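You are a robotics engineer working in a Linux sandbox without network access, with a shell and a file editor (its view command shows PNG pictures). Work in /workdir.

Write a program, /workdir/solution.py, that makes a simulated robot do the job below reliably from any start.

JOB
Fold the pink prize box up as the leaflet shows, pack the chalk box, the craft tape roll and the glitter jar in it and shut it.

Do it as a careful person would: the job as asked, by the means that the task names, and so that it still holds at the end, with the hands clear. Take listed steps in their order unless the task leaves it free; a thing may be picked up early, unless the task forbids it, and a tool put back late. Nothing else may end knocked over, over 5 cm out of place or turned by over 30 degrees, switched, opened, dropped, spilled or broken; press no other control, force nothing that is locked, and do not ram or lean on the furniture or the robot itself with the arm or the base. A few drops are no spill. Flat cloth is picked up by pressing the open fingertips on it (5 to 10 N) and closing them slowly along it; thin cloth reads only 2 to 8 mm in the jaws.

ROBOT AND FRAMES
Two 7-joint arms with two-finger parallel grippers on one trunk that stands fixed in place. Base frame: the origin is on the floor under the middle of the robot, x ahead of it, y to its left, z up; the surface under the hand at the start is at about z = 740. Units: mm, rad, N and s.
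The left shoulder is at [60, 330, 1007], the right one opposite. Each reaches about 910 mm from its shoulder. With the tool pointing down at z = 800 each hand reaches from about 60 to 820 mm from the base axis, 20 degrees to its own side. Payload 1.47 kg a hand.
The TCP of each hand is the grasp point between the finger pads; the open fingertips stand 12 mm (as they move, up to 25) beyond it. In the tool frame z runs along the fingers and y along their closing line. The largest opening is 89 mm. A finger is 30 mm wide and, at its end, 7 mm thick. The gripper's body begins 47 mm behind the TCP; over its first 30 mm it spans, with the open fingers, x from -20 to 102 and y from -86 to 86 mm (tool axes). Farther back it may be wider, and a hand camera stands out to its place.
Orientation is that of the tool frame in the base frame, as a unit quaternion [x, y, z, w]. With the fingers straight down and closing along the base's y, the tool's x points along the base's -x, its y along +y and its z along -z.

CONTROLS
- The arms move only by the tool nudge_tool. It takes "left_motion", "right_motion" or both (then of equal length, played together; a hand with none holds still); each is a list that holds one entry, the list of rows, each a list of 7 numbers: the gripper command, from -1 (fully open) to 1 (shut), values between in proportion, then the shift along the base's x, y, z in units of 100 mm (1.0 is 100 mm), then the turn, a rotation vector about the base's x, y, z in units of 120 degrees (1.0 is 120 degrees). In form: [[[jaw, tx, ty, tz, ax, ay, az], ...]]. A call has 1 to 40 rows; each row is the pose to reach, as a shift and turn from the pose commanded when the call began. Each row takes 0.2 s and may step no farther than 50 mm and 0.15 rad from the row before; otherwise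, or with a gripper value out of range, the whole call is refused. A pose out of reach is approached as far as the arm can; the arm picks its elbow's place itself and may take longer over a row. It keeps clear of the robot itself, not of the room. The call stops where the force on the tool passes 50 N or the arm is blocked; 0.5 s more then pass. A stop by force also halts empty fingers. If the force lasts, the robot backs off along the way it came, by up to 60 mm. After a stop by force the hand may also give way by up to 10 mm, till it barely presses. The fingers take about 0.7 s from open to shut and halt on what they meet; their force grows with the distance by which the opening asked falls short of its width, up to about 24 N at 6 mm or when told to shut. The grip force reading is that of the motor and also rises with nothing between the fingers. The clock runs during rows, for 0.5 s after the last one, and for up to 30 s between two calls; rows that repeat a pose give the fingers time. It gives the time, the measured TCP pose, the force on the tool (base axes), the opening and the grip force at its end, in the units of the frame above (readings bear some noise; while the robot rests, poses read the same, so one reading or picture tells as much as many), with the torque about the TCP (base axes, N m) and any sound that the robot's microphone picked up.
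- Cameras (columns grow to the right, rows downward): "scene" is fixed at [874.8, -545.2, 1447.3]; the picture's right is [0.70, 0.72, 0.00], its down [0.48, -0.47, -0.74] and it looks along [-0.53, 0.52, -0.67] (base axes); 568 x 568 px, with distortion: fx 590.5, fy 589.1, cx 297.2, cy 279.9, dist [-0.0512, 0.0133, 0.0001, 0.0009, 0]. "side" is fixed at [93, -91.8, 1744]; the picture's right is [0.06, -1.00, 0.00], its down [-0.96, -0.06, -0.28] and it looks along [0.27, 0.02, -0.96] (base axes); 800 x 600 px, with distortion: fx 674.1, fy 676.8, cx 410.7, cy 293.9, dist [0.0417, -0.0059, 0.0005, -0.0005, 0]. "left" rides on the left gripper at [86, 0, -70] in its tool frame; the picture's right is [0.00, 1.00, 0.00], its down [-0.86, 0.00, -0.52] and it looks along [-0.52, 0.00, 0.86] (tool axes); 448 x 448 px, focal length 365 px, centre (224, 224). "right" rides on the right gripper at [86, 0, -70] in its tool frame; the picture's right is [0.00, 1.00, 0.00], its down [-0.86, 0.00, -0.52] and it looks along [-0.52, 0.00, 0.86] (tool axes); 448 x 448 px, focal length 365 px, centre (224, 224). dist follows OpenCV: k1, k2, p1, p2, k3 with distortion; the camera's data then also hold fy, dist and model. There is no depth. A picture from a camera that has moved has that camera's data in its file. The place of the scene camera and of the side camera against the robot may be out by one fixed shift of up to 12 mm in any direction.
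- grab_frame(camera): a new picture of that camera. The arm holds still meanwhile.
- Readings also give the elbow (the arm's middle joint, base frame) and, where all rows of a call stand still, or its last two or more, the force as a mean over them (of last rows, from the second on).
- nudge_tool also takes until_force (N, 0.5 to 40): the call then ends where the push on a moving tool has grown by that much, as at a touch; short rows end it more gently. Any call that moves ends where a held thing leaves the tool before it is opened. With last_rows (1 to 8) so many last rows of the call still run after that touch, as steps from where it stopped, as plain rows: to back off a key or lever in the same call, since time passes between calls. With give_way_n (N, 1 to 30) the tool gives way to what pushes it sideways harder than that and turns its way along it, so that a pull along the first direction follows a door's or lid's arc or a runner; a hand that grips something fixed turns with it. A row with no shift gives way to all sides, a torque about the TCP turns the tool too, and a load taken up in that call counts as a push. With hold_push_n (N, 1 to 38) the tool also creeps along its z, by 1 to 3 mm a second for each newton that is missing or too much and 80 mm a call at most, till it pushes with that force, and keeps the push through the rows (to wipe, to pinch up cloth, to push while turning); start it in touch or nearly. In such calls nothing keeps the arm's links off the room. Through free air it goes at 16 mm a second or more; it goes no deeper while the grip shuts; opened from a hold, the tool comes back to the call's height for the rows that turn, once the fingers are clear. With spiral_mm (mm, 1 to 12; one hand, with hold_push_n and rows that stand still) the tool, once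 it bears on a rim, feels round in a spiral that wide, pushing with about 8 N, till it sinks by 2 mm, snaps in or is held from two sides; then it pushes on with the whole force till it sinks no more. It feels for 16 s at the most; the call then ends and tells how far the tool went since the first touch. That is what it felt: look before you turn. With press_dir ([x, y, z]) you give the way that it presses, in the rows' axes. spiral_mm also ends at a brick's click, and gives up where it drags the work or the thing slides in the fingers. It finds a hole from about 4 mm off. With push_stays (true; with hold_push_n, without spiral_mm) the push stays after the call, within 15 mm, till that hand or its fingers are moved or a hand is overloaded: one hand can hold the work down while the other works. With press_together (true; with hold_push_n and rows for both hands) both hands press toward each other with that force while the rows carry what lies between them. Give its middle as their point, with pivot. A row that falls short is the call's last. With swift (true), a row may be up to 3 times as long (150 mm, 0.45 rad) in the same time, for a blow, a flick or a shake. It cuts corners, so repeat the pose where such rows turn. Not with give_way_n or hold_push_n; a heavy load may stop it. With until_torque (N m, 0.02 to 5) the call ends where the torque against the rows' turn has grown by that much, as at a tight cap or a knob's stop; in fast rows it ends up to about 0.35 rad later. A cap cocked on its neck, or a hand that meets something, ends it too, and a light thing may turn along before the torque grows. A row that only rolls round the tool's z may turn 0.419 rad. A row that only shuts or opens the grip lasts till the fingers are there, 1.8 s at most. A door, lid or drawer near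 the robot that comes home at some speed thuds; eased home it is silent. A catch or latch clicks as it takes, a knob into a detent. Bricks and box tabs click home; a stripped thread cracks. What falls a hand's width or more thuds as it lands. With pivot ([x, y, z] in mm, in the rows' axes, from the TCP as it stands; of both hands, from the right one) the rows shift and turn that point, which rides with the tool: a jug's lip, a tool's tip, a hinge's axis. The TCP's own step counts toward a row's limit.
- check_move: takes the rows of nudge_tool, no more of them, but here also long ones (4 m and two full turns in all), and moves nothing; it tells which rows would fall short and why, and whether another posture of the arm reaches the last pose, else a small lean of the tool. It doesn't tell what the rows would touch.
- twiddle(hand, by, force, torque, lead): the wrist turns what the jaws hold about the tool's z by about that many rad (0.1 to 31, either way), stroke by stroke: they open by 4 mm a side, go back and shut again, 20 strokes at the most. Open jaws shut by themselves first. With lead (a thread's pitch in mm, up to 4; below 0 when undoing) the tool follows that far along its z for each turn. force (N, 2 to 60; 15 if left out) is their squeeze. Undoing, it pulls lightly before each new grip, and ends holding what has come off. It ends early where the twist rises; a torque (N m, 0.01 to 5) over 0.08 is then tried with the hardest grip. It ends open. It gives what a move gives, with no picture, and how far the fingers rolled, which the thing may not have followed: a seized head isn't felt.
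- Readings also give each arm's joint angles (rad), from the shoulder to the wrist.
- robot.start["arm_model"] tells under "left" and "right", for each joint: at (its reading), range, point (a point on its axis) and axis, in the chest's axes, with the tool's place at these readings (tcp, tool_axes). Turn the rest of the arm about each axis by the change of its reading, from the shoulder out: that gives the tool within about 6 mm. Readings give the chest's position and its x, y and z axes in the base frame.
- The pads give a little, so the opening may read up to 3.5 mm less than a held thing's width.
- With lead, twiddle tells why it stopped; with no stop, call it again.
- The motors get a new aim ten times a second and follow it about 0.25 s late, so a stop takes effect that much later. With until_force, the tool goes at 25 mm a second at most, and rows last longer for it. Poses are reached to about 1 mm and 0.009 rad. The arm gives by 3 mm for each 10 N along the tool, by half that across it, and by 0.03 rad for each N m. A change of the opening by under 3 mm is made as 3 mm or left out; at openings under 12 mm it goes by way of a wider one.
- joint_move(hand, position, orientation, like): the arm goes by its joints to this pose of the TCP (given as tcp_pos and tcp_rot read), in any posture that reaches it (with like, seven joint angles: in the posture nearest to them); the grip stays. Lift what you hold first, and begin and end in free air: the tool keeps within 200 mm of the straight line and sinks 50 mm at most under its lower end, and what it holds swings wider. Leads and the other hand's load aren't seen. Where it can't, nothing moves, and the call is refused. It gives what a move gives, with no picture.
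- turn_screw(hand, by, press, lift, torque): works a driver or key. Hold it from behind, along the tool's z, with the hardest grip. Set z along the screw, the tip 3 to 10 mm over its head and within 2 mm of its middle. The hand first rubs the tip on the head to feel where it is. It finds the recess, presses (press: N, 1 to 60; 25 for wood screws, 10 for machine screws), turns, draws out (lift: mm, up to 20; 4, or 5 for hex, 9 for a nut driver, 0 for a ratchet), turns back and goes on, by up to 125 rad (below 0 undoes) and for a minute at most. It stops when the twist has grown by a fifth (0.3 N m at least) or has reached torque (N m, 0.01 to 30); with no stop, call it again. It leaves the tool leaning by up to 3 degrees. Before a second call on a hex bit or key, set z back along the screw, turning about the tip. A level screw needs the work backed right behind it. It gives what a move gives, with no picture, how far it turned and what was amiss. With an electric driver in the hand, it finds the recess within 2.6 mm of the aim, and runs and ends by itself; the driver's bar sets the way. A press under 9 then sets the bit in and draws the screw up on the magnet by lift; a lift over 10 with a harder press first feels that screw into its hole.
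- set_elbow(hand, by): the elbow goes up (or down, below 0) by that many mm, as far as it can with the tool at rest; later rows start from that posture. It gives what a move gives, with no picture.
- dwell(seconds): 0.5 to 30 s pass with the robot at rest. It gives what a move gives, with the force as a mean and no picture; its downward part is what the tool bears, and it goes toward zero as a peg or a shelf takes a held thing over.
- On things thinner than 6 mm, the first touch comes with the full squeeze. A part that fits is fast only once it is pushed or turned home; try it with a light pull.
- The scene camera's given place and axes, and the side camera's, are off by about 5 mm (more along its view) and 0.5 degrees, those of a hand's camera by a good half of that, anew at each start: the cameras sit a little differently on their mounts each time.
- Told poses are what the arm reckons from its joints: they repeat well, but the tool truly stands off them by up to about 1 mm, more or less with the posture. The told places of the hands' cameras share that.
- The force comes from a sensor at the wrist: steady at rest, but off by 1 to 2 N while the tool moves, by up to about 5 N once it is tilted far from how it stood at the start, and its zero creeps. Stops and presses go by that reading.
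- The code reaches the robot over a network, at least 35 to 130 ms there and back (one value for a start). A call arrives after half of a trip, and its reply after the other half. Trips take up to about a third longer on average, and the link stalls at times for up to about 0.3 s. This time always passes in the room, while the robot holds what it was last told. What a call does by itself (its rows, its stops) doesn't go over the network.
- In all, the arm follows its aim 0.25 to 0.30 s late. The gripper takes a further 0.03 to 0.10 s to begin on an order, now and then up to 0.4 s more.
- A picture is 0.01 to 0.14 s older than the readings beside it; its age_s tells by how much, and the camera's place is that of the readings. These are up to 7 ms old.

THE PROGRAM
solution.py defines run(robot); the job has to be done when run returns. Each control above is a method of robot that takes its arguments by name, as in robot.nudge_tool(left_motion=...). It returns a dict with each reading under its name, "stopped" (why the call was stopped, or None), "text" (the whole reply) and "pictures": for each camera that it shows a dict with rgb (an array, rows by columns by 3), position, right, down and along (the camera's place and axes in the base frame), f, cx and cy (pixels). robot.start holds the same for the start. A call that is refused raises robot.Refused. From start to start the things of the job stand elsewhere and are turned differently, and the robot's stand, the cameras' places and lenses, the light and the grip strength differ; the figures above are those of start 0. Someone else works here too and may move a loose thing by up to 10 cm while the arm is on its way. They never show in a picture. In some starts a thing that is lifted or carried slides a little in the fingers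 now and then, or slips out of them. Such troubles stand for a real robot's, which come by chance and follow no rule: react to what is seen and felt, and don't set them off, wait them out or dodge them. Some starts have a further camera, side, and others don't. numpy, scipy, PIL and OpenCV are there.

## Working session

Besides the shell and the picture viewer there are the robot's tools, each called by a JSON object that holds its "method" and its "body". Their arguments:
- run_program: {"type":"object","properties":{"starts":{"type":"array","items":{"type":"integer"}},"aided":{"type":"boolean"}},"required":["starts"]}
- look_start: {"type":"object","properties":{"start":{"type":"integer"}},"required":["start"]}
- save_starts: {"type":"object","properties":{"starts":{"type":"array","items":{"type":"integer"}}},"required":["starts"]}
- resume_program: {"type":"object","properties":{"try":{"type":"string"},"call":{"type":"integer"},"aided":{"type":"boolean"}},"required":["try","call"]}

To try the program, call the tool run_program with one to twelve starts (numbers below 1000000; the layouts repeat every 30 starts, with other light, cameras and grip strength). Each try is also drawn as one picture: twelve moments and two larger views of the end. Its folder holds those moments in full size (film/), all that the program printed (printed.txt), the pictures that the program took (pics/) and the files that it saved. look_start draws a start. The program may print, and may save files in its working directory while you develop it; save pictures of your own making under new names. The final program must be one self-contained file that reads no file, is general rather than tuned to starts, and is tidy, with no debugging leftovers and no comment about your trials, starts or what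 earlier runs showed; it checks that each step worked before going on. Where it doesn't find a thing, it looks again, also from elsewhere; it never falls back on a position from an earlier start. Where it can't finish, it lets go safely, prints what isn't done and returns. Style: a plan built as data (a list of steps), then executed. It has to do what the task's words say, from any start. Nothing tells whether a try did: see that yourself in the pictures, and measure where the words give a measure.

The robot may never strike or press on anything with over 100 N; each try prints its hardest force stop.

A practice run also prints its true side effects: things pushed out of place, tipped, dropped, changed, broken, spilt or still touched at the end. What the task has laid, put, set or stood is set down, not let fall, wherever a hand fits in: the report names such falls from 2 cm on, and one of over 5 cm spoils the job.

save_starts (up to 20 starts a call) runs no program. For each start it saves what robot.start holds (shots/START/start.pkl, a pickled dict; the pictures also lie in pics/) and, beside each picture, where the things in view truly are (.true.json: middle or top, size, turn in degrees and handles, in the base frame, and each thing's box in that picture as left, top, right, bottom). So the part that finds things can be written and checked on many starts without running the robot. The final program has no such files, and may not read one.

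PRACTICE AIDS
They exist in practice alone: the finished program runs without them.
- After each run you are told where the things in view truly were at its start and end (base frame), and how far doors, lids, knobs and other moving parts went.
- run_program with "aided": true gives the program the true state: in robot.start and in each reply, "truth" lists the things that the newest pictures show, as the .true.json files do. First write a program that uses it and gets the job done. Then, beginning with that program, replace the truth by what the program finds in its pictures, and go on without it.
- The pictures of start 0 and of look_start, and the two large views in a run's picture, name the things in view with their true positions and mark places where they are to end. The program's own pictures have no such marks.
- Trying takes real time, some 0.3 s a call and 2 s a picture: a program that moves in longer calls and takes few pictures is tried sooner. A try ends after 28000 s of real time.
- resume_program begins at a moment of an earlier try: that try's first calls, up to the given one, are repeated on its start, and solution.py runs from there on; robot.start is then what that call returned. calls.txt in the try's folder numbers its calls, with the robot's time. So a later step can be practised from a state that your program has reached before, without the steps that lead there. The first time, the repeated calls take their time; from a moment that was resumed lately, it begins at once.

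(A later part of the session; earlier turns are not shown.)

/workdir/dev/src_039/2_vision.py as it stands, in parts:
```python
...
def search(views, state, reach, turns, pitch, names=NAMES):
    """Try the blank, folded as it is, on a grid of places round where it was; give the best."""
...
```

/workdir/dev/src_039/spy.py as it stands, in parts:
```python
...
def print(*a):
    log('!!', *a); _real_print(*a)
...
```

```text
truly, at the start (base frame, mm): pink prize box middle [444.0, -216.0, 749.0], turned 180.0 degrees; chalk box middle [590.0, 22.0, 758.0], turned 1.0 degrees; pink prize box inside top [444.0, -218.0, 751.0], turned 180.0 degrees; craft tape roll middle [305.0, -17.0, 758.0], turned -114.0 degrees; glitter jar middle [330.0, 90.0, 760.0], turned -168.0 degrees; pink prize box back wall middle [444.0, -312.0, 749.0], turned to -0.0 degrees (shut 90.0, open 0.0); pink prize box lid middle [444.0, -402.0, 749.0], turned to 0.0 degrees (shut 90.0, open 0.0); pink prize box left back ear middle [554.0, -311.0, 749.0], turned to 0.0 degrees (shut 90.0, open 0.0); pink prize box left lid wing middle [544.0, -405.0, 749.0], turned to 0.0 degrees (shut 90.0, open 0.0); project board middle [444.0, -228.0, 744.0], turned -90.0 degrees; pink prize box right back ear middle [333.0, -311.0, 749.0], turned to 0.0 degrees (shut 90.0, open 0.0); pink prize box right lid wing middle [344.0, -405.0, 749.0], turned to 0.0 degrees (shut 90.0, open 0.0); pink prize box left side middle [555.0, -216.0, 749.0], turned to 0.0 degrees (shut 90.0, open 0.0); pink prize box lid flap middle [444.0, -488.0, 749.0], turned to 0.0 degrees (shut 90.0, open 0.0); prize box leaflet middle [727.0, -269.0, 873.0], turned -89.0 degrees; pink prize box right side middle [333.0, -216.0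, 749.0], turned to 0.0 degrees (shut 90.0, open 0.0)
truly, at the end (base frame, mm): pink prize box middle [451.0, -108.0, 749.0], turned -179.0 degrees; chalk box middle [452.0, -111.0, 761.0], turned -89.0 degrees; pink prize box inside top [451.0, -109.0, 751.0], turned -179.0 degrees; craft tape roll middle [406.0, -111.0, 761.0], turned -114.0 degrees; glitter jar middle [502.0, -110.0, 763.0], turned -172.0 degrees; pink prize box wall top middle [450.0, -39.0, 798.0], turned to 87.9 degrees (shut 90.0, open 0.0); pink prize box front wall middle [450.0, -36.0, 774.0], turned to 89.4 degrees (shut 90.0, open 0.0); pink prize box left front ear middle [507.0, -38.0, 774.0], turned to 89.6 degrees (shut 90.0, open 0.0); pink prize box inner wall middle [450.0, -43.0, 774.0], turned to 91.2 degrees (shut 90.0, open 0.0); pink prize box lid flap middle [450.0, -47.0, 772.0], turned to 85.1 degrees (shut 90.0, open 0.0); pink prize box right front ear middle [392.0, -40.0, 774.0], turned to 89.6 degrees (shut 90.0, open 0.0); pink prize box lid middle [451.0, -114.0, 795.0], turned to 94.6 degrees (shut 90.0, open 0.0); prize box leaflet middle [727.0, -269.0, 873.0], turned -89.0 degrees; project board middle [447.0, -230.0, 744.0], turned -90.0 degrees; pink prize box left side middle [538.0, -106.0, 774.0], turned to 89.6 degrees (shut 90.0, open 0.0); pink prize box left lid wing middle [532.0, -111.0, 776.0], turned to 92.2 degrees (shut 90.0, open 0.0)
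truly, parts that move: pink prize box back wall turns from 90 (shut) to 0 (open) degrees: -0 at the start, -1.2 to 90.5 on the way, 87.9 at the end; pink prize box lid turns from 90 (shut) to 0 (open) degrees: 0 at the start, -3 to 94.6 on the way, 94.6 at the end; pink prize box left back ear turns from 90 (shut) to 0 (open) degrees: 0 at the start, -27.9 to 148.1 on the way, 89.4 at the end; pink prize box left lid wing turns from 90 (shut) to 0 (open) degrees: 0 at the start, 0 to 154.3 on the way, 92.2 at the end; pink prize box right back ear turns from 90 (shut) to 0 (open) degrees: 0 at the start, -27.9 to 148.8 on the way, 89.4 at the end; pink prize box right lid wing turns from 90 (shut) to 0 (open) degrees: 0 at the start, 0 to 154 on the way, 92 at the end; pink prize box left side turns from 90 (shut) to 0 (open) degrees: 0 at the start, 0 to 146.5 on the way, 89.6 at the end; pink prize box lid flap turns from 90 (shut) to 0 (open) degrees: 0 at the start, 0 to 106.9 on the way, 85.1 at the end
The box is packed and shut.

start 23: the program ran to its end; ended at 778 s after 386 calls; force stops 0; side effects: none; picture: runs/039_start23/film.png
truly, at the start (base frame, mm): pink prize box middle [401.0, -213.0, 749.0], turned -179.0 degrees; chalk box middle [333.0, 63.0, 758.0], turned -83.0 degrees; pink prize box inside top [401.0, -215.0, 751.0], turned -179.0 degrees; craft tape roll middle [408.0, 133.0, 758.0], turned 74.0 degrees; glitter jar middle [498.0, 8.0, 760.0], turned -94.0 degrees; pink prize box inner wall middle [399.0, -63.0, 749.0], turned to 0.0 degrees (shut 90.0, open 0.0); pink prize box wall top middle [399.0, -90.0, 749.0], turned to -0.0 degrees (shut 90.0, open 0.0); pink prize box left front ear middle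 [510.0, -114.0, 749.0], turned to -0.0 degrees (shut 90.0, open 0.0); pink prize box front wall middle [399.0, -118.0, 749.0], turned to -0.0 degrees (shut 90.0, open 0.0); project board middle [401.0, -225.0, 744.0], turned -89.0 degrees; pink prize box back wall middle [402.0, -309.0, 749.0], turned to -0.0 degrees (shut 90.0, open 0.0); pink prize box right side middle [290.0, -215.0, 749.0], turned to 0.0 degrees (shut 90.0, open 0.0); pink prize box left side middle [511.0, -212.0, 749.0], turned to 0.0 degrees (shut 90.0, open 0.0); pink prize box right back ear middle [292.0, -310.0, 749.0], turned to 0.0 degrees (shut 90.0, open 0.0); pink prize box left back ear middle [512.0, -307.0, 749.0], turned to 0.0 degrees (shut 90.0, open 0.0); pink prize box right front ear middle [289.0, -117.0, 749.0], turned to -0.0 degrees (shut 90.0, open 0.0)
truly, at the end (base frame, mm): pink prize box middle [435.0, -117.0, 749.0], turned -177.0 degrees; chalk box middle [435.0, -120.0, 761.0], turned -87.0 degrees; pink prize box inside top [435.0, -119.0, 751.0], turned -177.0 degrees; craft tape roll middle [390.0, -122.0, 761.0], turned 75.0 degrees; glitter jar middle [485.0, -118.0, 763.0], turned -94.0 degrees; pink prize box wall top middle [432.0, -49.0, 798.0], turned to 88.0 degrees (shut 90.0, open 0.0); pink prize box left front ear middle [489.0, -46.0, 774.0], turned to 89.6 degrees (shut 90.0, open 0.0); pink prize box front wall middle [432.0, -45.0, 774.0], turned to 89.4 degrees (shut 90.0, open 0.0); pink prize box inner wall middle [432.0, -52.0, 774.0], turned to 91.2 degrees (shut 90.0, open 0.0); pink prize box lid flap middle [432.0, -56.0, 771.0], turned to 86.5 degrees (shut 90.0, open 0.0); pink prize box right front ear middle [375.0, -51.0,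 774.0], turned to 89.6 degrees (shut 90.0, open 0.0); pink prize box lid middle [435.0, -123.0, 794.0], turned to 93.5 degrees (shut 90.0, open 0.0); pink prize box left side middle [522.0, -113.0, 774.0], turned to 89.5 degrees (shut 90.0, open 0.0); pink prize box left lid wing middle [517.0, -117.0, 776.0], turned to 92.5 degrees (shut 90.0, open 0.0); project board middle [404.0, -227.0, 744.0], turned -89.0 degrees; pink prize box back wall middle [439.0, -189.0, 774.0], turned to 89.3 degrees (shut 90.0, open 0.0)
truly, parts that move: pink prize box inner wall turns from 90 (shut) to 0 (open) degrees: 0 at the start, 0 to 108.7 on the way, 91.2 at the end; pink prize box wall top turns from 90 (shut) to 0 (open) degrees: -0 at the start, -0.1 to 97.3 on the way, 88 at the end; pink prize box left front ear turns from 90 (shut) to 0 (open) degrees: -0 at the start, -27.9 to 149 on the way, 89.6 at the end; pink prize box front wall turns from 90 (shut) to 0 (open) degrees: -0 at the start, -0 to 91 on the way, 89.4 at the end; pink prize box back wall turns from 90 (shut) to 0 (open) degrees: -0 at the start, -1.1 to 90.5 on the way, 89.3 at the end; pink prize box right side turns from 90 (shut) to 0 (open) degrees: 0 at the start, 0 to 146.4 on the way, 89.8 at the end; pink prize box left side turns from 90 (shut) to 0 (open) degrees: 0 at the start, 0 to 146.5 on the way, 89.5 at the end; pink prize box right back ear turns from 90 (shut) to 0 (open) degrees: 0 at the start, -27.9 to 148.7 on the way, 89.5 at the end
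The box is packed and shut.

start 28: the program ran to its end; ended at 763 s after 400 calls; force stops 0; side effects: prize glitter was dropped, not set down; glitter jar was let fall 12 cm into its place; picture: runs/039_start28/film.png
truly, at the start (base frame, mm): pink prize box middle [417.0, -77.0, 749.0], turned 178.0 degrees; chalk box middle [531.0, 219.0, 758.0], turned 125.0 degrees; pink prize box inside top [416.0, -79.0, 751.0], turned 178.0 degrees; craft tape roll middle [447.0, 227.0, 758.0], turned 8.0 degrees; glitter jar middle [434.0, 137.0, 760.0], turned 164.0 degrees; pink prize box right side middle [306.0, -73.0, 749.0], turned to 0.0 degrees (shut 90.0, open 0.0); pink prize box back wall middle [413.0, -173.0, 749.0], turned to -0.0 degrees (shut 90.0, open 0.0); project board middle [439.0, -129.0, 744.0], turned -90.0 degrees; pink prize box right back ear middle [303.0, -168.0, 749.0], turned to 0.0 degrees (shut 90.0, open 0.0); pink prize box front wall middle [420.0, 19.0, 749.0], turned to -0.0 degrees (shut 90.0, open 0.0); pink prize box right front ear middle [309.0, 24.0, 749.0], turned to -0.0 degrees (shut 90.0, open 0.0); pink prize box wall top middle [421.0, 46.0, 749.0], turned to -0.0 degrees (shut 90.0, open 0.0); pink prize box left side middle [527.0, -81.0, 749.0], turned to 0.0 degrees (shut 90.0, open 0.0); pink prize box inner wall middle [422.0, 73.0, 749.0], turned to 0.0 degrees (shut 90.0, open 0.0); pink prize box left back ear middle [524.0, -176.0, 749.0], turned to 0.0 degrees (shut 90.0, open 0.0); pink prize box lid middle [410.0, -263.0, 749.0], turned to 0.0 degrees (shut 90.0, open 0.0)
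truly, at the end (base frame, mm): pink prize box middle [453.0, -83.0, 749.0], turned 179.0 degrees; chalk box middle [454.0, -86.0, 761.0], turned 89.0 degrees; pink prize box inside top [453.0, -84.0, 751.0], turned 179.0 degrees; craft tape roll middle [408.0, -86.0, 761.0], turned 9.0 degrees; glitter jar middle [499.0, 64.0, 765.0], turned -178.0 degrees; pink prize box lid flap middle [448.0, -287.0, 888.0], turned to 59.3 degrees (shut 90.0, open 0.0); pink prize box left lid wing middle [531.0, -233.0, 840.0], turned to 90.1 degrees (shut 90.0, open 0.0); pink prize box lid middle [449.0, -241.0, 825.0], turned to 0.0 degrees (shut 90.0, open 0.0); pink prize box wall top middle [455.0, -14.0, 798.0], turned to 85.2 degrees (shut 90.0, open 0.0); pink prize box front wall middle [455.0, -11.0, 774.0], turned to 89.4 degrees (shut 90.0, open 0.0); pink prize box right lid wing middle [368.0, -229.0, 840.0], turned to 92.2 degrees (shut 90.0, open 0.0); pink prize box left front ear middle [512.0, -16.0, 774.0], turned to 89.6 degrees (shut 90.0, open 0.0); pink prize box inner wall middle [454.0, -18.0, 774.0], turned to 93.9 degrees (shut 90.0, open 0.0); pink prize box right front ear middle [397.0, -13.0, 774.0], turned to 89.6 degrees (shut 90.0, open 0.0); pink prize box left side middle [540.0, -85.0, 774.0], turned to 89.0 degrees (shut 90.0, open 0.0); pink prize box back wall middle [451.0, -173.0, 765.0], turned to 41.0 degrees (shut 90.0, open 0.0)
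truly, parts that move: pink prize box right side turns from 90 (shut) to 0 (open) degrees: 0 at the start, 0 to 147.2 on the way, 89.6 at the end; pink prize box back wall turns from 90 (shut) to 0 (open) degrees: -0 at the start, -0.4 to 90.5 on the way, 41 at the end; pink prize box right back ear turns from 90 (shut) to 0 (open) degrees: 0 at the start, -30.1 to 148.4 on the way, 87.5 at the end; pink prize box front wall turns from 90 (shut) to 0 (open) degrees: -0 at the start, -0.1 to 90.6 on the way, 89.4 at the end; pink prize box right front ear turns from 90 (shut) to 0 (open) degrees: -0 at the start, -30.1 to 150.8 on the way, 89.6 at the end; pink prize box wall top turns from 90 (shut) to 0 (open) degrees: -0 at the start, -0.1 to 97.7 on the way, 85.2 at the end; pink prize box left side turns from 90 (shut) to 0 (open) degrees: 0 at the start, 0 to 146.5 on the way, 89 at the end; pink prize box inner wall turns from 90 (shut) to 0 (open) degrees: 0 at the start, 0 to 109.4 on the way, 93.9 at the end
Not done: pack the glitter jar; shut the lid

start 21: the program ran to its end; ended at 781 s after 396 calls; force stops 0; side effects: none; picture: runs/039_start21/film.png
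truly, at the start (base frame, mm): pink prize box middle [460.0, -143.0, 749.0], turned -180.0 degrees; chalk box middle [313.0, 140.0, 758.0], turned -163.0 degrees; pink prize box inside top [460.0, -145.0, 751.0], turned -180.0 degrees; craft tape roll middle [492.0, 79.0, 758.0], turned -70.0 degrees; glitter jar middle [574.0, 149.0, 760.0], turned 51.0 degrees; project board middle [460.0, -155.0, 744.0], turned -90.0 degrees; pink prize box right side middle [349.0, -143.0, 749.0], turned to 0.0 degrees (shut 90.0, open 0.0); pink prize box back wall middle [460.0, -239.0, 749.0], turned to -0.0 degrees (shut 90.0, open 0.0); pink prize box front wall middle [460.0, -47.0, 749.0], turned to -0.0 degrees (shut 90.0, open 0.0); pink prize box right back ear middle [350.0, -238.0, 749.0], turned to 0.0 degrees (shut 90.0, open 0.0); pink prize box wall top middle [460.0, -20.0, 749.0], turned to -0.0 degrees (shut 90.0, open 0.0); pink prize box left side middle [571.0, -143.0, 749.0], turned to 0.0 degrees (shut 90.0, open 0.0); pink prize box right front ear middle [349.0, -46.0, 749.0], turned to -0.0 degrees (shut 90.0, open 0.0); pink prize box left back ear middle [571.0, -238.0, 749.0], turned to 0.0 degrees (shut 90.0, open 0.0); pink prize box inner wall middle [460.0, 7.0, 749.0], turned to 0.0 degrees (shut 90.0, open 0.0); pink prize box left front ear middle [571.0, -46.0, 749.0], turned to -0.0 degrees (shut 90.0, open 0.0)
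truly, at the end (base frame, mm): pink prize box middle [453.0, -92.0, 749.0], turned -179.0 degrees; chalk box middle [453.0, -94.0, 761.0], turned -88.0 degrees; pink prize box inside top [453.0, -93.0, 751.0], turned -179.0 degrees; craft tape roll middle [406.0, -96.0, 761.0], turned -71.0 degrees; glitter jar middle [502.0, -94.0, 763.0], turned 111.0 degrees; pink prize box wall top middle [451.0, -23.0, 798.0], turned to 87.7 degrees (shut 90.0, open 0.0); pink prize box left front ear middle [508.0, -22.0, 774.0], turned to 89.6 degrees (shut 90.0, open 0.0); pink prize box front wall middle [451.0, -20.0, 774.0], turned to 89.4 degrees (shut 90.0, open 0.0); pink prize box inner wall middle [451.0, -27.0, 774.0], turned to 91.5 degrees (shut 90.0, open 0.0); pink prize box lid flap middle [451.0, -31.0, 772.0], turned to 85.7 degrees (shut 90.0, open 0.0); pink prize box right front ear middle [394.0, -25.0, 774.0], turned to 89.6 degrees (shut 90.0, open 0.0); pink prize box lid middle [453.0, -98.0, 795.0], turned to 94.1 degrees (shut 90.0, open 0.0); pink prize box left side middle [539.0, -89.0, 774.0], turned to 89.5 degrees (shut 90.0, open 0.0); pink prize box left lid wing middle [535.0, -94.0, 776.0], turned to 89.1 degrees (shut 90.0, open 0.0); pink prize box back wall middle [454.0, -164.0, 774.0], turned to 88.3 degrees (shut 90.0, open 0.0); pink prize box left back ear middle [514.0, -159.0, 774.0], turned to 89.5 degrees (shut 90.0, open 0.0)
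truly, parts that move: pink prize box right side turns from 90 (shut) to 0 (open) degrees: 0 at the start, 0 to 146.4 on the way, 89.7 at the end; pink prize box back wall turns from 90 (shut) to 0 (open) degrees: -0 at the start, -0.2 to 90.5 on the way, 88.3 at the end; pink prize box front wall turns from 90 (shut) to 0 (open) degrees: -0 at the start, -0.1 to 90.6 on the way, 89.4 at the end; pink prize box right back ear turns from 90 (shut) to 0 (open) degrees: 0 at the start, -27.9 to 150.5 on the way, 89.5 at the end; pink prize box wall top turns from 90 (shut) to 0 (open) degrees: -0 at the start, -0 to 97.7 on the way, 87.7 at the end; pink prize box left side turns from 90 (shut) to 0 (open) degrees: 0 at the start, 0 to 146.6 on the way, 89.5 at the end; pink prize box right front ear turns from 90 (shut) to 0 (open) degrees: -0 at the start, -27.9 to 149.1 on the way, 89.6 at the end; pink prize box left back ear turns from 90 (shut) to 0 (open) degrees: 0 at the start, -27.9 to 149 on the way, 89.5 at the end
The box is packed and shut.
```

```bash
cd /workdir; cp -r dev/src dev/src_039; cd dev; python3 sm.py 39 | sed -E 's/\| [0-9]+@[0-9]+ m-?[0-9.]+ //g' | cut -c1-420
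```

```text
##### 039_start0
0.0@0 m-0.2 | 1@26 [#59 -0.8,-0.8,0.1 a0.97 fN=0/-13] m-3.5 | 2@59 [#71 0.6,0.2,-0.0 a0.95 SF=17/23] [#85 0.1,-0.8,-0.1 a0.97 fF=0/-13] m-1.3 
7.0@149 m-16.0 | 10@203 [#218 -0.2,-0.2,0.2 a0.94 B=42/90] m-17.4 
11.0@218 m-3.2 | 12@250 [#262 0.3,-2.1,0.2 a0.95 wF=17/23] m-2.4 
15.0@312 m-7.2 | 16@330 minf 
16.1@343 m-7.7 | 18@381 [#404 -1.6,-0.2,0.5 a0.86 lid=87/94] m-3.1 <!! The box is packed and shut.> <END  409 calls 61 pics> t 720
##### 039_start1
0.0@0 m-0.2 | 1@26 [#57 -0.3,0.1,-0.1 a0.98 fN=0/-13] m-2.0 | 2@57 [#69 0.2,0.9,-0.1 a0.98 SF=17/22] [#83 -0.3,0.9,-0.0 a0.98 fF=0/-12] m-1.2 
7.0@145 m-16.3 | 10@198 [#213 -0.3,-1.1,-0.1 a0.98 B=41/90] m-15.6 
11.0@213 m-3.1 | 12@245 [#257 0.1,-0.8,0.0 a0.93 wF=17/23] m-3.9 
15.0@308 minf 
15.1@319 m-8.4 | 18@373 [#397 -0.9,-0.8,-0.1 a0.86 lid=90/95] m-5.6 <!! The box is packed and shut.> <END  403 calls 60 pics> t 732
##### 039_start12
0.0@0 m-0.2 | 1@25 [#56 1.1,-0.5,-0.2 a0.99 fN=0/-13] m-1.9 | 2@56 [#83 2.6,-0.7,0.2 a0.98 fF=0/-13] m-1.8 
7.0@146 m-16.0 
11.0@215 [#247 1.6,-2.8,-0.0 a0.94 ] m-3.4 | 12@247 [#259 1.7,-2.5,-0.1 a0.93 wF=17/24] [#274 1.9,-3.0,-0.1 a0.96 ] m-3.9 | 13@274 [#276 0.5,-2.7,-0.0 a0.97 ] m-5.2 
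15.0@310 m-7.5 | 17@346 minf 
17.1@356 m-7.6 | 18@376 [#399 0.7,-1.3,0.4 a0.84 lid=90/95] m-5.4 <!! The box is packed and shut.> <END  405 calls 61 pics> t 716
##### 039_start16
0.0@0 m-0.2 | 1@26 [#56 -0.4,-0.6,-0.3 a0.93 fN=0/-14] m-3.7 | 2@56 [#68 0.2,0.5,-0.2 a0.87 SF=17/22] [#82 0.0,0.3,-0.2 a0.9 fF=0/-13] m-2.1 
7.0@144 m-16.6 | 10@197 [#212 1.3,-1.5,-0.2 a0.97 B=41/90] m-15.7 
11.0@212 m-4.5 | 12@244 [#256 1.0,-1.2,-0.2 a0.93 wF=17/24] m-3.4 
15.0@305 m-5.9 <!! The box is packed and shut.> <END  388 calls 58 pics> t 684
##### 039_start19
0.0@0 m-0.2 | 1@26 [#58 -1.2,-0.2,-0.2 a0.98 fN=0/-12] m-1.5 | 2@58 [#70 -0.3,0.3,-0.1 a0.97 SF=17/22] [#84 -0.5,0.1,-0.0 a0.96 fF=0/-12] m-1.3 
7.0@146 m-15.9 | 10@202 [#217 -0.1,-1.7,-0.0 a0.98 B=41/90] m-15.7 
11.0@217 [#249 -0.6,-1.6,-0.3 a0.8 wN=102/91] m-12.5 | 12@249 [#251 -0.2,-1.1,-0.1 a0.88 wN=101/91] [#261 0.4,-0.9,-0.2 a0.84 wF=17/23 wN=101/91] {#262 passed its limit} <!! fold the far wing in: a hand met something> 
12.1@271 minf 
12.2@286 minf <!! Not done: fold the far wing in; fold the flap in; set the box on its floor; pack the chalk box; pack the cr> <END  299 calls 46 pics> t 573
##### 039_start2
0.0@0 m-0.2 | 1@24 [#55 -0.3,-1.3,0.0 a0.98 fN=0/-13] m-3.1 | 2@55 [#67 0.3,-0.7,-0.1 a0.97 SF=17/22] [#81 0.6,-0.9,-0.1 a0.98 fF=0/-13] m-1.7 
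7.0@145 m-15.4 | 10@198 [#213 -0.1,-0.4,0.3 a0.96 B=41/90] m-16.0 
11.0@213 m-3.4 | 12@245 [#257 1.2,-2.1,-0.0 a0.94 wF=17/23] m-3.6 
15.0@307 m-7.8 | 17@343 minf 
17.1@353 m-7.8 <!! The box is packed and shut.> <END  403 calls 61 pics> t 724
##### 039_start21
0.0@0 m-0.2 | 1@27 [#59 1.3,-0.4,-0.1 a0.98 fN=0/-13] m-1.5 | 2@59 [#71 -0.1,-0.2,0.1 a0.9 SF=17/23] [#85 0.3,-0.7,0.2 a0.95 fF=0/-13] m-2.0 
7.0@147 m-16.2 | 10@201 [#216 -0.2,-1.9,0.3 a0.96 B=42/90] m-16.7 
11.0@216 [#248 -0.2,-2.4,0.1 a0.79 wN=102/92] m-13.3 | 12@248 [#250 0.3,-2.1,0.1 a0.88 wN=102/92] [#260 0.4,-2.4,0.0 a0.87 wF=17/23 wN=102/92] [#274 -0.2,-1.7,0.2 a0.88 wN=102/92] m-0.7 
15.0@311 m-7.7 | 18@369 [#392 -2.3,-2.1,0.2 a0.8 lid=87/94] m-2.7 <!! The box is packed and shut.> <END  396 calls 60 pics> t 711
##### 039_start23
0.0@0 m-0.2 | 1@26 [#56 -0.5,-1.4,0.1 a0.98 fN=0/-13] m-3.0 | 2@56 [#68 0.0,-0.4,0.1 a0.93 SF=17/22] [#82 0.3,-0.3,0.0 a0.95 fF=0/-13] m-1.9 
7.0@144 m-16.2 
11.0@208 m-3.1 | 12@240 [#252 0.3,-2.8,0.1 a0.95 wF=17/23] m-4.1 
15.0@302 m-7.5 <!! The box is packed and shut.> <END  386 calls 58 pics> t 702
##### 039_start26
0.0@0 m-0.2 | 1@25 [#55 0.7,-2.3,-0.5 a0.96 fN=0/-13] m-3.2 | 2@55 [#80 1.3,-0.1,-0.5 a0.92 fF=0/-7] m1.3 
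2.1@80 [#93 1.3,-0.8,-0.4 a0.88 fF=-7/-24] m-4.5 
7.0@160 m-15.9 | 9@196 [#208 1.7,-0.5,-0.3 a0.7 ] m0.0 | 10@208 [#223 1.2,-0.0,-0.2 a0.96 B=42/90] m-17.0 
11.0@223 [#231 1.2,-3.2,-0.5 a0.91 ] [#241 1.8,-3.3,-0.6 a0.94 ] [#256 1.6,-3.5,-0.4 a0.9 ] m-5.0 | 12@256 [#258 2.9,-2.6,-0.5 a0.93 ] [#268 3.2,-2.0,-0.5 a0.92 wF=17/24] [#282 2.8,-2.3,-0.5 a0.95 ] m-0.8 | 13@282 [#294 3.4,-2.7,-0.6 a0.96 ] m-5.4 
15.0@318 m-5.7 | 16@336 minf 
16.1@344 m-8.2 | 18@382 [#406 -1.1,0.2,-0.0 a0.8 lid=88/94] m-3.0 <!! The box is packed and shut.> <END  412 calls 62 pics> t 753
##### 039_start28
0.0@0 m-0.2 | 1@25 [#41 -0.5,-1.0,0.0 a0.97 SN=17/12] [#56 -0.4,-0.8,-0.1 a0.97 fN=0/-14] m-2.5 | 2@56 [#68 0.1,-0.2,0.0 a0.94 SF=17/22] [#82 -0.5,-0.0,0.1 a0.95 fF=0/-13] m-1.5 
7.0@145 m-16.4 | 10@198 [#213 -0.3,-1.5,0.2 a0.94 B=42/90] m-16.9 
11.0@213 m-4.2 | 12@245 [#257 0.6,-2.0,-0.0 a0.92 wF=17/24] m-1.7 | 13@272 [#274 0.5,-2.7,-0.1 a0.96 ] m-5.7 
15.0@309 m-8.1 | 17@345 minf 
17.1@357 {#359 thud} minf 
17.2@386 minf <!! Not done: pack the glitter jar; shut the lid> <END  400 calls 66 pics> t 743
##### 039_start4
0.0@0 m-0.2 | 1@26 [#32 0.8,-2.8,-0.3 a0.99 ] [#42 0.6,-2.7,-0.2 a0.99 ] [#57 0.9,-2.6,-0.2 a0.99 fN=0/-14] m-3.1 | 2@57 [#84 0.7,-2.1,-0.3 a0.98 fF=0/-12] m-0.7 
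7.0@145 m-14.7 
11.0@214 [#222 0.9,-4.0,-0.2 a0.94 ] [#232 1.3,-4.0,-0.3 a0.94 ] [#246 1.9,-4.2,-0.2 a0.94 ] m-3.8 | 12@246 [#248 2.6,-3.8,-0.3 a0.96 ] [#258 2.0,-4.0,-0.3 a0.92 wF=17/24] [#273 2.9,-3.7,-0.4 a0.95 ] m-0.7 | 13@273 [#275 1.8,-4.0,-0.3 a0.96 ] [#285 1.9,-3.3,-0.2 a0.97 ] [#299 1.8,-3.6,-0.2 a0.96 ] m-2.2 
15.0@310 m-7.4 | 17@346 minf 
17.1@356 m-8.3 | 18@378 [#402 2.6,0.2,0.5 a0.84 ] m-7.1 <!! The box is packed and shut.> <END  408 calls 62 pics> t 723
##### 039_start7
0.0@0 m-0.2 | 1@28 [#59 -0.3,-1.1,-0.0 a0.96 fN=0/-12] m-2.3 | 2@59 [#71 0.7,-0.0,-0.1 a0.95 SF=17/22] [#85 0.1,0.1,-0.0 a0.96 fF=0/-11] m-0.0 
7.0@147 m-15.5 | 10@200 [#215 -0.6,0.6,0.5 a0.89 B=42/90] m-17.0 
11.0@215 m-3.5 | 12@247 [#259 1.4,-1.8,-0.0 a0.91 wF=17/24] m-3.9 
15.0@308 m-6.4 <!! The box is packed and shut.> <END  392 calls 57 pics> t 710
```

```bash
cd /workdir && awk '/^== 17/{p=1} p' runs/039_start28/log.txt | cut -c1-210 | head -50
```

```text
== 17 pack the glitter jar try 0 call 345 t=683
#346 pack:1330 park:719 r(61.3,-353.6,219.7) F(-1,0,1) w50 | 
#347 _spy_look:1536 look:665 l(0.5,0.5,209.7) F(-0,0,1) w88 | 
   look#348 err(0.2,-1.6,0.0) a0.95 T=93/85 I=87/94
#349 seek:1312 look_at_i:1297 l(-59.2,219.2,120.1) F(0,-0,1) w88 | 
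#351 pack:1341 l(-22.5,219.0,34.8) F(-0,-0,1) w50 | 
#352 pack:1342 touch:584 l(-23.2,218.1,2.6) F(-0,0,1) w50 | 
#353 pack:1345 l(-23.3,218.1,3.1) F(-0,0,1) w34 g4 | gl=437,134,761,t0
#354 pack:1357 l(-23.6,218.5,34.8) F(-0,0,0) w34 g4 | gl=436,134,793,t0
#355 pack:1357 l(47.8,124.6,33.0) F(0,-0,0) w34 g4 | gl=506,39,792,t0
#356 pack:1357 l(48.2,124.6,66.4) F(-1,-0,0) w34 g3 | gl=506,39,825,t0
#357 pack:1360 rise:577 l(48.1,124.9,126.5) F(-0,-0,1) w34 g4 | gl=506,40,885,t0
   -> miss inf
== 17 pack the glitter jar try 1 call 357 t=701
#358 pack:1330 park:719 r(61.6,-353.6,219.9) F(-0,0,0) w50 | 
#359 _spy_look:1536 look:665 l(-0.1,0.2,210.5) F(0,0,1) w89 | gl=503,64,765,t88 heard: thud
   look#360 err(0.3,-1.3,0.0) a0.94 T=93/85 I=87/94
#361 seek:1312 look_at_i:1297 l(-59.8,217.7,119.5) F(-0,0,1) w89 | 
#363 seek:1319 look_at_i:1297 l(1.1,250.5,200.0) F(-1,0,1) w89 | 
#365 seek:1319 look_at_i:1297 l(-110.2,260.9,199.7) F(-1,-1,1) w89 | ~=453,-83,-1.5
#367 seek:1319 look_at_i:1297 l(109.4,260.3,200.6) F(-0,-0,1) w89 | ~=453,-82,-1.5
#369 seek:1319 look_at_i:1297 l(0.6,398.8,199.2) F(-0,-0,1) w89 | ~=453,-83,-1.5
#371 seek:1319 look_at_i:1297 l(-130.5,410.0,199.9) F(-0,-0,1) w89 | 
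#373 seek:1319 look_at_i:1297 l(130.8,409.4,201.6) F(0,-0,1) w89 | 
#375 seek:1319 look_at_i:1297 l(-0.5,91.1,198.3) F(0,-0,1) w89 | ~=453,-82,-1.5
#377 seek:1312 look_at_i:1297 l(23.6,124.4,119.8) F(-0,-0,1) w89 | 
#379 pack:1341 l(44.9,146.7,35.1) F(-0,0,1) w50 | 
#380 pack:1342 touch:584 l(46.3,146.8,2.9) F(-0,-0,1) w50 | 
#381 pack:1345 l(46.4,147.0,2.8) F(-0,-0,1) w31 | gl=500,64,765,t88
#382 pack:1357 l(46.7,147.5,33.6) F(-0,0,1) w31 | gl=499,64,765,t88
#383 pack:1360 rise:577 l(46.6,147.2,94.0) F(-0,1,1) w31 | 
   -> miss inf
#384 park:719 l(35.8,265.2,220.7) F(-0,-0,1) w50 | ~=453,-83,-1.5
#385 park:722 straighte:613 l(35.8,265.0,220.2) F(0,-0,1) w50 | 
#386 park:722 straighte:613 l(36.1,265.8,220.1) F(-0,0,1) w50 | 
== 17 pack the glitter jar try 2 call 386 t=743
#387 pack:1330 park:719 r(61.8,-354.3,220.0) F(-0,0,0) w50 | 
#388 _spy_look:1536 look:665 l(0.3,-0.7,210.6) F(0,0,1) w89 | ~=453,-82,-1.5
   look#389 err(-0.4,-1.3,-0.0) a0.93 T=93/85 I=87/94
#390 seek:1312 look_at_i:1297 l(10.7,147.0,119.5) F(-0,0,1) w89 | 
#392 pack:1341 l(41.1,147.4,35.4) F(-0,-0,1) w50 | 
#393 pack:1342 touch:584 l(41.6,148.5,2.6) F(-0,-0,1) w50 | 
#394 pack:1345 l(41.3,148.0,2.5) F(-0,-0,1) w31 | 
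#395 pack:1357 l(40.9,148.3,33.4) F(-0,0,1) w31 | 
#396 pack:1360 rise:577 l(40.8,148.4,93.8) F(-0,-0,1) w31 | 
   -> miss inf
#397 stand_cle:728 rise:577 l(41.4,148.1,125.3) F(-0,0,1) w31 | 
#398 stand_cle:728 rise:577 r(62.6,-354.1,220.0) F(-0,0,0) w50 | 
#399 stand_cle:730 park:719 l(36.8,266.4,220.3) F(-0,0,1) w50 | ~=453,-83,-1.5
#400 stand_cle:730 park:719 r(62.6,-354.0,220.0) F(0,0,0) w50 | 
```

```bash
cd /workdir && awk '/^== 12/{p=1} p' runs/039_start19/log.txt | cut -c1-200 | head -64
```

```text
== 12 fold the far wing in try 0 call 249 t=504
#250 _spy_look:1536 look:665 r(49.1,-254.6,149.9) F(0,0,-1) w89 | ~=445,-92,0.5
   look#251 err(-0.2,-1.1,-0.1) a0.88 wN=101/91 T=93/88
#252 fold_flat:859 prise:832 r(108.6,-208.2,10.2) F(0,0,-0) w44 | 
#253 prise:833 touch:584 r(108.4,-208.3,0.1) F(2,-0,-0) w44 | 
#254 fold_flat:859 prise:835 r(100.7,-207.9,2.1) F(3,-0,2) w44 | 
#255 lift_edge:815 push:588 r(97.6,-208.2,4.5) F(13,1,-0) w47 g6 | wF=4
#256 lift_edge:819 push:588 r(93.3,-208.4,18.5) F(12,-1,0) w47 g6 | wF=25
#257 lift_edge:819 push:588 r(81.7,-208.5,33.1) F(10,-2,5) w47 g5 | wF=52
#258 fold_flat:859 prise:838 r(111.8,-207.4,22.1) F(0,0,-0) w30 | wF=23
#259 prise:839 rise:577 r(111.8,-207.5,72.5) F(0,-0,-1) w30 | 
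#260 _spy_look:1536 look:665 r(49.8,-254.5,149.8) F(1,0,-0) w89 | ~=445,-93,0.5
   look#261 err(0.4,-0.9,-0.2) a0.84 wF=17/23 wN=101/91 T=93/88
#262 fold_flat:863 r(117.5,-207.1,15.6) F(0,0,-0) w30 |  stopped in row 5 (right hand): the force on the tool passed its limit at 50 N (the readings are from after the stop); the commanded pose is now
!! fold the far wing in: a hand met something
#263 let_go:709 rise:577 l(0.4,-158.8,92.6) F(0,-1,0) w0 g16 | 
#264 stand_cle:728 rise:577 l(0.0,-158.6,125.5) F(0,-1,0) w0 g16 | 
#265 stand_cle:728 rise:577 r(116.4,-207.3,124.5) F(0,0,-0) w30 | 
#266 stand_cle:730 park:719 l(48.8,264.5,219.4) F(0,0,-0) w50 | 
#267 stand_cle:730 park:719 r(56.7,-355.2,219.8) F(0,0,-0) w50 | ~=445,-92,0.0
#268 refit:736 l(-0.1,129.9,219.8) F(0,0,0) w89 | ~=445,-92,0.5
#270 refit:736 r(-0.4,-201.0,219.6) F(0,-0,-0) w89 | 
== 12 fold the far wing in try 1 call 271 t=544
#272 lay_lid_d:1143 park:719 r(57.2,-355.6,219.4) F(0,0,-1) w50 | 
#273 _spy_look:1536 look:665 l(0.4,1.1,210.9) F(0,-0,0) w89 | 
   look#274 err(-0.1,-1.9,-0.0) a0.91 B=0/0 T=93/88 I=87/91 rock=39/39
#275 survey_li:1158 lay_lid_d:1151 l(-0.3,-159.9,24.2) F(0,-0,0) w0 g17 el1175 | ~=445,-93,0.5
#276 bear_on:677 touch:584 l(-0.0,-160.2,7.7) F(0,-1,0) w0 g14 el1168 | 
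#277 bear_on:682 push:588 l(0.4,-160.7,6.9) F(-8,11,26) w0 g14 el1167 | 
#278 bear_on:682 push:588 l(0.6,-160.8,7.0) F(-5,7,28) w0 g14 el1168 | 
#279 _spy_look:1536 look:665 r(47.8,-254.6,150.3) F(-0,0,-1) w89 | 
   look#280 err(-0.2,-1.1,0.1) a0.96 wF=21/23 T=93/88
#281 fold_flat:859 prise:832 r(107.9,-206.8,8.8) F(0,-0,-0) w44 | ~=446,-93,0.5
#282 prise:833 touch:584 r(108.0,-207.5,1.2) F(1,-0,-1) w44 | wF=21
#283 fold_flat:859 prise:835 r(101.9,-208.1,2.3) F(2,1,2) w44 | ~=446,-94,0.5
#284 lift_edge:815 push:588 r(93.6,-208.6,5.9) F(11,0,3) w47 g6 | bN=88 wF=27
#285 lift_edge:819 push:588 r(72.1,-208.4,16.3) F(4,-1,1) w45 | wF=69
#286 prise:839 rise:577 r(69.7,-208.6,63.9) F(0,0,-0) w44 | wF=35
   -> miss inf
== 12 fold the far wing in try 2 call 286 t=573
#287 _spy_look:1536 look:665 r(48.4,-255.3,150.0) F(0,0,-1) w88 | 
   look#288 err(0.3,-1.5,-0.1) a0.97 wF=35/35 T=93/88
#289 fold_flat:859 prise:832 r(108.3,-207.1,9.3) F(0,-0,-0) w43 | ~=446,-94,0.0
#290 prise:833 touch:584 r(107.9,-208.2,2.3) F(0,0,-0) w44 | wF=29 ~=446,-94,0.5
#291 fold_flat:859 prise:835 r(101.9,-207.9,2.5) F(2,-0,2) w44 | 
#292 lift_edge:815 push:588 r(86.5,-207.6,3.3) F(4,-0,1) w44 | wF=45
#293 lift_edge:819 push:588 r(56.1,-209.0,15.6) F(9,0,-4) w46 g5 | wF=102 ~=448,-96,-0.5
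#294 prise:839 rise:577 r(52.3,-207.9,65.6) F(0,0,-0) w44 | wF=51
   -> miss inf
#295 let_go:709 rise:577 l(-4.2,-155.9,67.8) F(0,-0,-0) w0 g16 | 
#296 stand_cle:728 rise:577 l(-4.5,-155.7,126.1) F(0,-0,0) w0 g16 | 
#297 stand_cle:728 rise:577 r(52.5,-207.8,125.2) F(-0,-0,-1) w43 | 
#298 stand_cle:730 park:719 l(46.5,264.6,219.4) F(0,0,-0) w50 | 
#299 stand_cle:730 park:719 r(56.4,-355.4,219.1) F(0,0,-1) w50 | ~=448,-95,-1.0
!! Not done: fold the far wing in; fold the flap in; set the box on its floor; pack the chalk box; pack the craft tape roll; pack the glitter jar; shut the lid
END  299 calls 46 pics
```

```bash
cd /workdir && for p in 0:16 1:15 12:17 2:17 26:16 4:17; do s=${p%:*}; k=${p#*:}; echo "### $p"; awk -v k=$k '$1=="=="{p=($2==k)} p' runs/039_start$s/log.txt | grep "pack:134[25]\|pack:1357\|pack:1360\|let_go" | cut -c1-150 | sed 's/pack:13//' | head -9; done
```

```text
### 0:16
#337 42 touch:584 l(-55.9,238.4,3.0) F(0,-0,0) w58 | 
#338 45 l(-55.8,238.5,3.4) F(0,-0,0) w37 | 
#339 57 l(-55.7,238.3,34.1) F(-0,-1,0) w37 | 
#340 60 rise:577 l(-55.0,238.5,94.5) F(-0,-0,0) w37 | 
#352 42 touch:584 l(-116.3,238.1,3.1) F(0,-0,0) w58 | 
#353 45 l(-116.7,238.3,2.7) F(0,-0,0) w40 g12 | cr=326,147,759,t0
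#354 57 l(-116.6,238.6,34.2) F(0,-0,-0) w40 g12 | cr=326,147,791,t0
#355 57 l(-46.9,125.9,33.9) F(0,-0,-0) w40 g11 | cr=396,34,790,t0
#356 57 l(-47.5,125.3,66.1) F(0,-0,-0) w40 g12 | cr=395,34,822,t1
### 1:15
#315 42 touch:584 l(29.4,287.5,3.0) F(0,0,0) w52 | 
#316 45 l(29.7,287.5,2.9) F(-0,-0,-0) w36 g18 | ch=564,195,759,t0
#317 57 l(29.5,287.8,34.1) F(0,-0,-0) w33 | ch=563,195,758,t0 stopped in row 2 (left hand): the held thing left 
#318 57 l(29.5,287.8,34.2) F(0,-0,-0) w33 | 
#319 60 rise:577 l(29.5,287.8,93.4) F(-0,-0,-0) w33 | 
#326 42 touch:584 l(28.6,286.1,2.9) F(0,0,0) w52 | 
#327 45 l(29.0,286.5,3.5) F(0,0,-0) w36 g18 | ch=562,195,760,t0
#328 57 l(28.4,286.7,34.1) F(0,0,-0) w36 g18 | ch=562,195,791,t0
#329 57 l(0.4,125.1,34.1) F(0,0,-1) w36 g18 | ch=526,35,791,t0
### 12:17
#353 42 touch:584 l(-115.5,198.2,3.0) F(-0,-0,0) w50 | gl=351,18,760,t0
#354 45 l(-115.7,198.0,3.1) F(-0,-0,-0) w31 | 
#355 57 l(-115.5,197.8,35.1) F(0,-1,-0) w31 | 
#356 60 rise:577 l(-115.8,198.2,94.3) F(-1,-0,-0) w31 | ~=451,-108,1.5
#365 42 touch:584 l(-99.3,128.6,3.0) F(-0,-1,0) w50 | 
#366 45 l(-99.9,128.0,3.3) F(-0,-0,0) w33 g18 | gl=351,17,762,t0
#367 57 l(-99.8,128.2,34.2) F(-0,-0,-0) w33 g17 | gl=351,17,793,t0
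#368 57 l(47.7,124.3,33.6) F(-0,-0,-0) w33 g18 | gl=499,16,792,t0
#369 57 l(48.5,125.0,66.2) F(-0,-0,-0) w33 g18 | gl=499,17,825,t0
### 2:17
#350 42 touch:584 l(67.9,185.3,3.3) F(1,0,0) w50 | 
#351 45 l(68.7,185.2,3.5) F(1,1,0) w31 | 
#352 57 l(67.8,185.2,33.7) F(0,1,-0) w31 | 
#353 60 rise:577 l(68.4,185.3,93.6) F(0,0,0) w31 | 
#362 42 touch:584 l(23.5,119.0,2.7) F(1,1,0) w50 | 
#363 45 l(23.6,119.3,3.0) F(1,1,0) w34 g18 | gl=455,29,762,t0
#364 57 l(22.8,119.2,33.4) F(1,1,-0) w34 g18 | gl=454,29,792,t0
#365 57 l(48.4,125.0,34.0) F(1,1,-0) w34 g18 | gl=480,38,793,t0
#366 57 l(47.5,125.3,66.1) F(0,1,0) w34 g18 | gl=480,38,825,t0
### 26:16
#343 42 touch:584 l(135.7,247.5,10.8) F(-1,-0,1) w58 | cr=598,129,750,t0
#353 42 touch:584 l(167.2,206.7,2.2) F(-0,-1,-0) w58 | 
#354 45 l(167.1,206.5,2.4) F(-0,-1,-0) w39 g8 | cr=597,128,751,t0
#355 57 l(166.9,207.0,33.2) F(-1,-1,-0) w39 g7 | cr=597,128,782,t0
#356 57 l(-46.8,124.8,34.2) F(-1,-1,-0) w39 g7 | cr=383,49,783,t0
#357 57 l(-47.0,125.2,65.6) F(-1,-1,-0) w39 g7 | ~=428,-76,-0.5 cr=383,49,814,t0
#358 57 l(-47.3,24.7,66.1) F(-1,-1,-0) w39 g8 | ~=427,-76,-0.5 cr=382,-51,815,t0
#359 57 l(-46.7,-2.6,34.4) F(-0,-1,0) w39 g7 | cr=382,-78,783,t0
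#360 let_go:704 touch:584 l(-47.0,-1.9,12.2) F(-1,-1,0) w39 g8 | cr=382,-78,761,t0
### 4:17
#353 42 touch:584 l(95.4,118.7,2.6) F(0,-0,0) w50 | gl=553,60,760,t0
#354 45 l(95.5,118.4,3.0) F(-0,0,0) w31 | 
#355 57 l(95.6,118.7,33.7) F(-0,0,0) w31 | 
#356 60 rise:577 l(94.5,118.2,94.1) F(-0,0,0) w31 | 
#367 42 touch:584 l(103.0,196.1,3.2) F(-0,0,0) w50 | 
#368 45 l(102.9,196.1,3.1) F(-0,0,0) w34 g18 | gl=552,59,762,t0
#369 57 l(103.3,196.3,34.3) F(0,0,-0) w34 g18 | gl=553,59,793,t0
#370 57 l(47.2,124.6,33.7) F(-0,0,0) w34 g19 | gl=498,-13,792,t0
#371 57 l(48.0,124.7,66.0) F(-0,0,-0) w34 g18 | gl=498,-13,825,t0
```

```bash
cd /workdir && for f in runs/039_start*/log.txt runs/037_start*/log.txt; do echo -n "$(echo $f | cut -d/ -f2): "; grep "pack:134[56] \|pack:13[0-9][0-9] .*g[0-9]" $f | awk '{print $2}' | sort | uniq -c | head -0; python3 - $f <<'EOF'
import sys,re
L=open(sys.argv[1]).read().split('\n'); o=[]
for i,l in enumerate(L):
    if re.search(r'pack:\d+ touch',l): o.append(re.search(r'w\d+( g\d+)?',L[i+1])[0]+'>'+(re.search(r'w\d+( g\d+)?',L[i+2]) or [''])[0])
print(' | '.join(o))
EOF
done
```

```text
039_start0: w36 g18>w36 g18 | w37>w37 | w40 g12>w40 g12 | w34 g17>w34 g18
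039_start1: w36 g18>w33 | w36 g18>w36 g18 | w40 g10>w40 g10 | w33 g18>w33 g18
039_start12: w62 g18>w62 g19 | w41 g9>w41 g9 | w31>w31 | w33 g18>w33 g17
039_start16: w36 g18>w36 g18 | w40 g13>w40 g13 | w34 g16>w34 g16
039_start19: 
039_start2: w36 g18>w36 g18 | w41 g12>w41 g11 | w31>w31 | w34 g18>w34 g18
039_start21: w36 g19>w36 g18 | w40 g8>w40 g8 | w34 g18>w34 g18
039_start23: w36 g18>w36 g18 | w40 g6>w40 g5 | w33 g17>w33 g17
039_start26: w36 g18>w36 g18 | w58> | w39 g8>w39 g7 | w33 g18>w33 g18
039_start28: w36 g6>w36 g6 | w40 g6>w40 g6 | w34 g4>w34 g4 | w31>w31 | w31>w31
039_start4: w36 g19>w36 g18 | w41 g10>w41 g10 | w31>w31 | w34 g18>w34 g18
039_start7: w36 g18>w36 g18 | w40 g6>w40 g6 | w33 g18>w33 g18
037_start10: w36 g19>w36 g18 | w41 g8>w41 g8 | w34 g18>w34 g18
037_start11: w36 g18>w36 g19 | w41 g10>w41 g10 | w34 g18>w34 g18
037_start15: w36 g19>w36 g19 | w40 g9>w40 g9 | w34 g18>w30 | w33 g18>w33 g18
037_start18: w36 g18>w36 g18 | w41 g10>w41 g10 | w34 g18>w34 g19
037_start5: w36 g16>w36 g17 | w41 g8>w41 g9 | w34 g18>w34 g17
037_start9: w36 g19>w36 g19 | w41 g10>w41 g10 | w34 g18>w34 g18
```

```bash
cd /workdir && for s in 1 26 16 12; do echo "### $s"; awk '/^== 18/{p=1} p' runs/039_start$s/log.txt | grep "tuck_flap:123[56]\|shut_lid:125" | cut -c1-175 | sed -E 's/shut_lid:12[0-9]+ //; s/(~|ch|cr|gl)=[^ ]+//g' | head -7; done; grep -h "look#" runs/039_start*/log.txt | grep -o "SF=[0-9]*/[0-9]*" | grep -v "=17" | tr '\n' ' '; echo; grep -h "look#" runs/039_start*/log.txt | grep -o "SN=[0-9]*/[0-9]*" | grep -v "=17"| tr '\n' ' '; echo;  grep -h "look#" runs/039_start*/log.txt | grep -o "w[FN]=[0-9]*/[0-9]*" | grep -v "=17"| tr '\n' ' '; echo; grep -h "pinch_sid.*g[0-9]" runs/039_start{28,1}/log.txt | cut -c1-120
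```

```text
### 1
#388 tuck_flap:1235 l(0.2,33.7,105.2) F(-0,3,1) w49 | B=87 bF=89 bN=89 lid=63 flap=106
#389 tuck_flap:1236 l(-0.6,36.7,63.9) F(-1,3,-2) w49 r(0.1,-27.9,60.9) F(-3,-3,8) w0 g21 | lid=81 flap=101
#391 r(0.2,-26.5,52.2) F(-1,-1,5) w0 g21 | B=88 bF=90 SF=90 lid=94 flap=86
#392 dwell:599 | lid=95 flap=85
#393 rise:577 r(-0.6,-28.0,130.1) F(-0,-0,1) w0 g21 | 
#394 park:719 r(3.2,-353.9,219.1) F(0,-0,1) w50 | 
#395 dwell:599 | 
### 26
#397 tuck_flap:1235 l(-0.0,32.4,105.4) F(-0,2,1) w49 | B=89 lid=61 flap=106
#398 tuck_flap:1236 l(-1.9,36.4,64.2) F(-0,2,-2) w49 r(0.0,-28.0,61.2) F(-3,-4,10) w0 g19 | B=90 lid=77 flap=101
#400 r(0.7,-27.0,52.1) F(1,-2,4) w0 g19 | lid=91 flap=89
#401 dwell:599 | lid=92 flap=88
#402 rise:577 r(0.2,-27.7,131.2) F(0,-2,1) w0 g19 | B=88 bF=89 bN=89 lid=94 flap=85 
#403 park:719 r(84.0,-354.8,218.9) F(-1,-0,0) w50 | 
#404 dwell:599 | 
### 16
#373 tuck_flap:1235 l(0.2,33.5,104.9) F(0,3,0) w49 | B=89 lid=60 flap=107
#374 tuck_flap:1236 l(-0.9,36.8,64.3) F(0,4,-2) w49 r(0.4,-27.9,60.9) F(-2,-3,8) w0 g20 | B=90 lid=77 flap=105
#376 r(0.6,-26.8,52.2) F(-1,-2,3) w0 g20 | lid=92 flap=89 
#377 dwell:599 | SF=90 flap=88 
#378 rise:577 r(-0.2,-27.3,130.3) F(-0,-0,-1) w0 g20 | lid=93 flap=87
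#379 park:719 r(56.8,-354.3,218.3) F(-0,0,-1) w50 | 
#380 dwell:599 | 
### 12
#390 tuck_flap:1235 l(0.3,33.6,104.9) F(0,3,1) w50 | B=87 bN=89 lid=64 flap=103
#391 tuck_flap:1236 l(0.0,37.6,63.7) F(-0,3,-2) w50 r(0.4,-28.8,60.4) F(-1,-2,8) w0 g23 | B=88 lid=82 flap=96 
#393 r(0.5,-27.2,52.0) F(0,-0,5) w0 g23 | bF=90 bN=90 SF=90 lid=94 flap=86
#394 dwell:599 | flap=85
#395 rise:577 r(0.3,-27.4,130.0) F(1,0,0) w0 g23 | bF=89 bN=89 lid=95
#396 park:719 r(42.4,-356.1,218.8) F(1,0,0) w50 | 
#397 dwell:599 | 
SF=87/87 SF=87/87 SF=88/87 SF=88/87 SF=87/87 SF=88/87 SF=88/87 SF=88/87 SF=87/85 SF=85/85 SF=85/85 SF=91/90 SF=87/87 SF=87/86 SF=86/86 
SN=89/87 SN=88/87 SN=88/87 SN=90/88 SN=88/86 SN=89/87 SN=87/87 SN=89/87 SN=89/87 SN=93/90 SN=89/88 SN=89/88 SN=88/86 
wN=92/91 wF=91/91 wN=92/92 wF=93/93 wN=92/92 wF=93/92 wN=94/92 wF=92/91 wN=102/91 wN=101/91 wN=101/91 wF=21/23 wF=35/35 wN=92/92 wF=93/92 wN=102/92 wN=102/92 wN=102/92 wF=90/89 wN=102/92 wN=92/91 wF=93/92 wN=94/92 wF=90/89 wN=93/92 wF=91/90 wN=93/92 wF=90/90 wN=92/92 wF=93/93 wN=95/92 wN=95/92 wN=94/92 wN=94/92 
#152 raise_fro:962 pinch_sid:934 r(87.4,-27.6,24.8) F(0,-0,1) w3 g18 | SF=90
#156 raise_fro:964 pinch_sid:934 r(-86.5,-28.5,23.7) F(0,-0,1) w3 g19 | SN=90 ~=424,-80,-1.5
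#152 raise_fro:962 pinch_sid:934 r(86.8,-27.5,23.5) F(0,-0,1) w3 g25 | SF=90 ~=534,-219,-3.0
#156 raise_fro:964 pinch_sid:934 r(-86.7,-27.7,23.5) F(-0,0,0) w3 g24 | SN=90 ~=533,-219,-3.0
```

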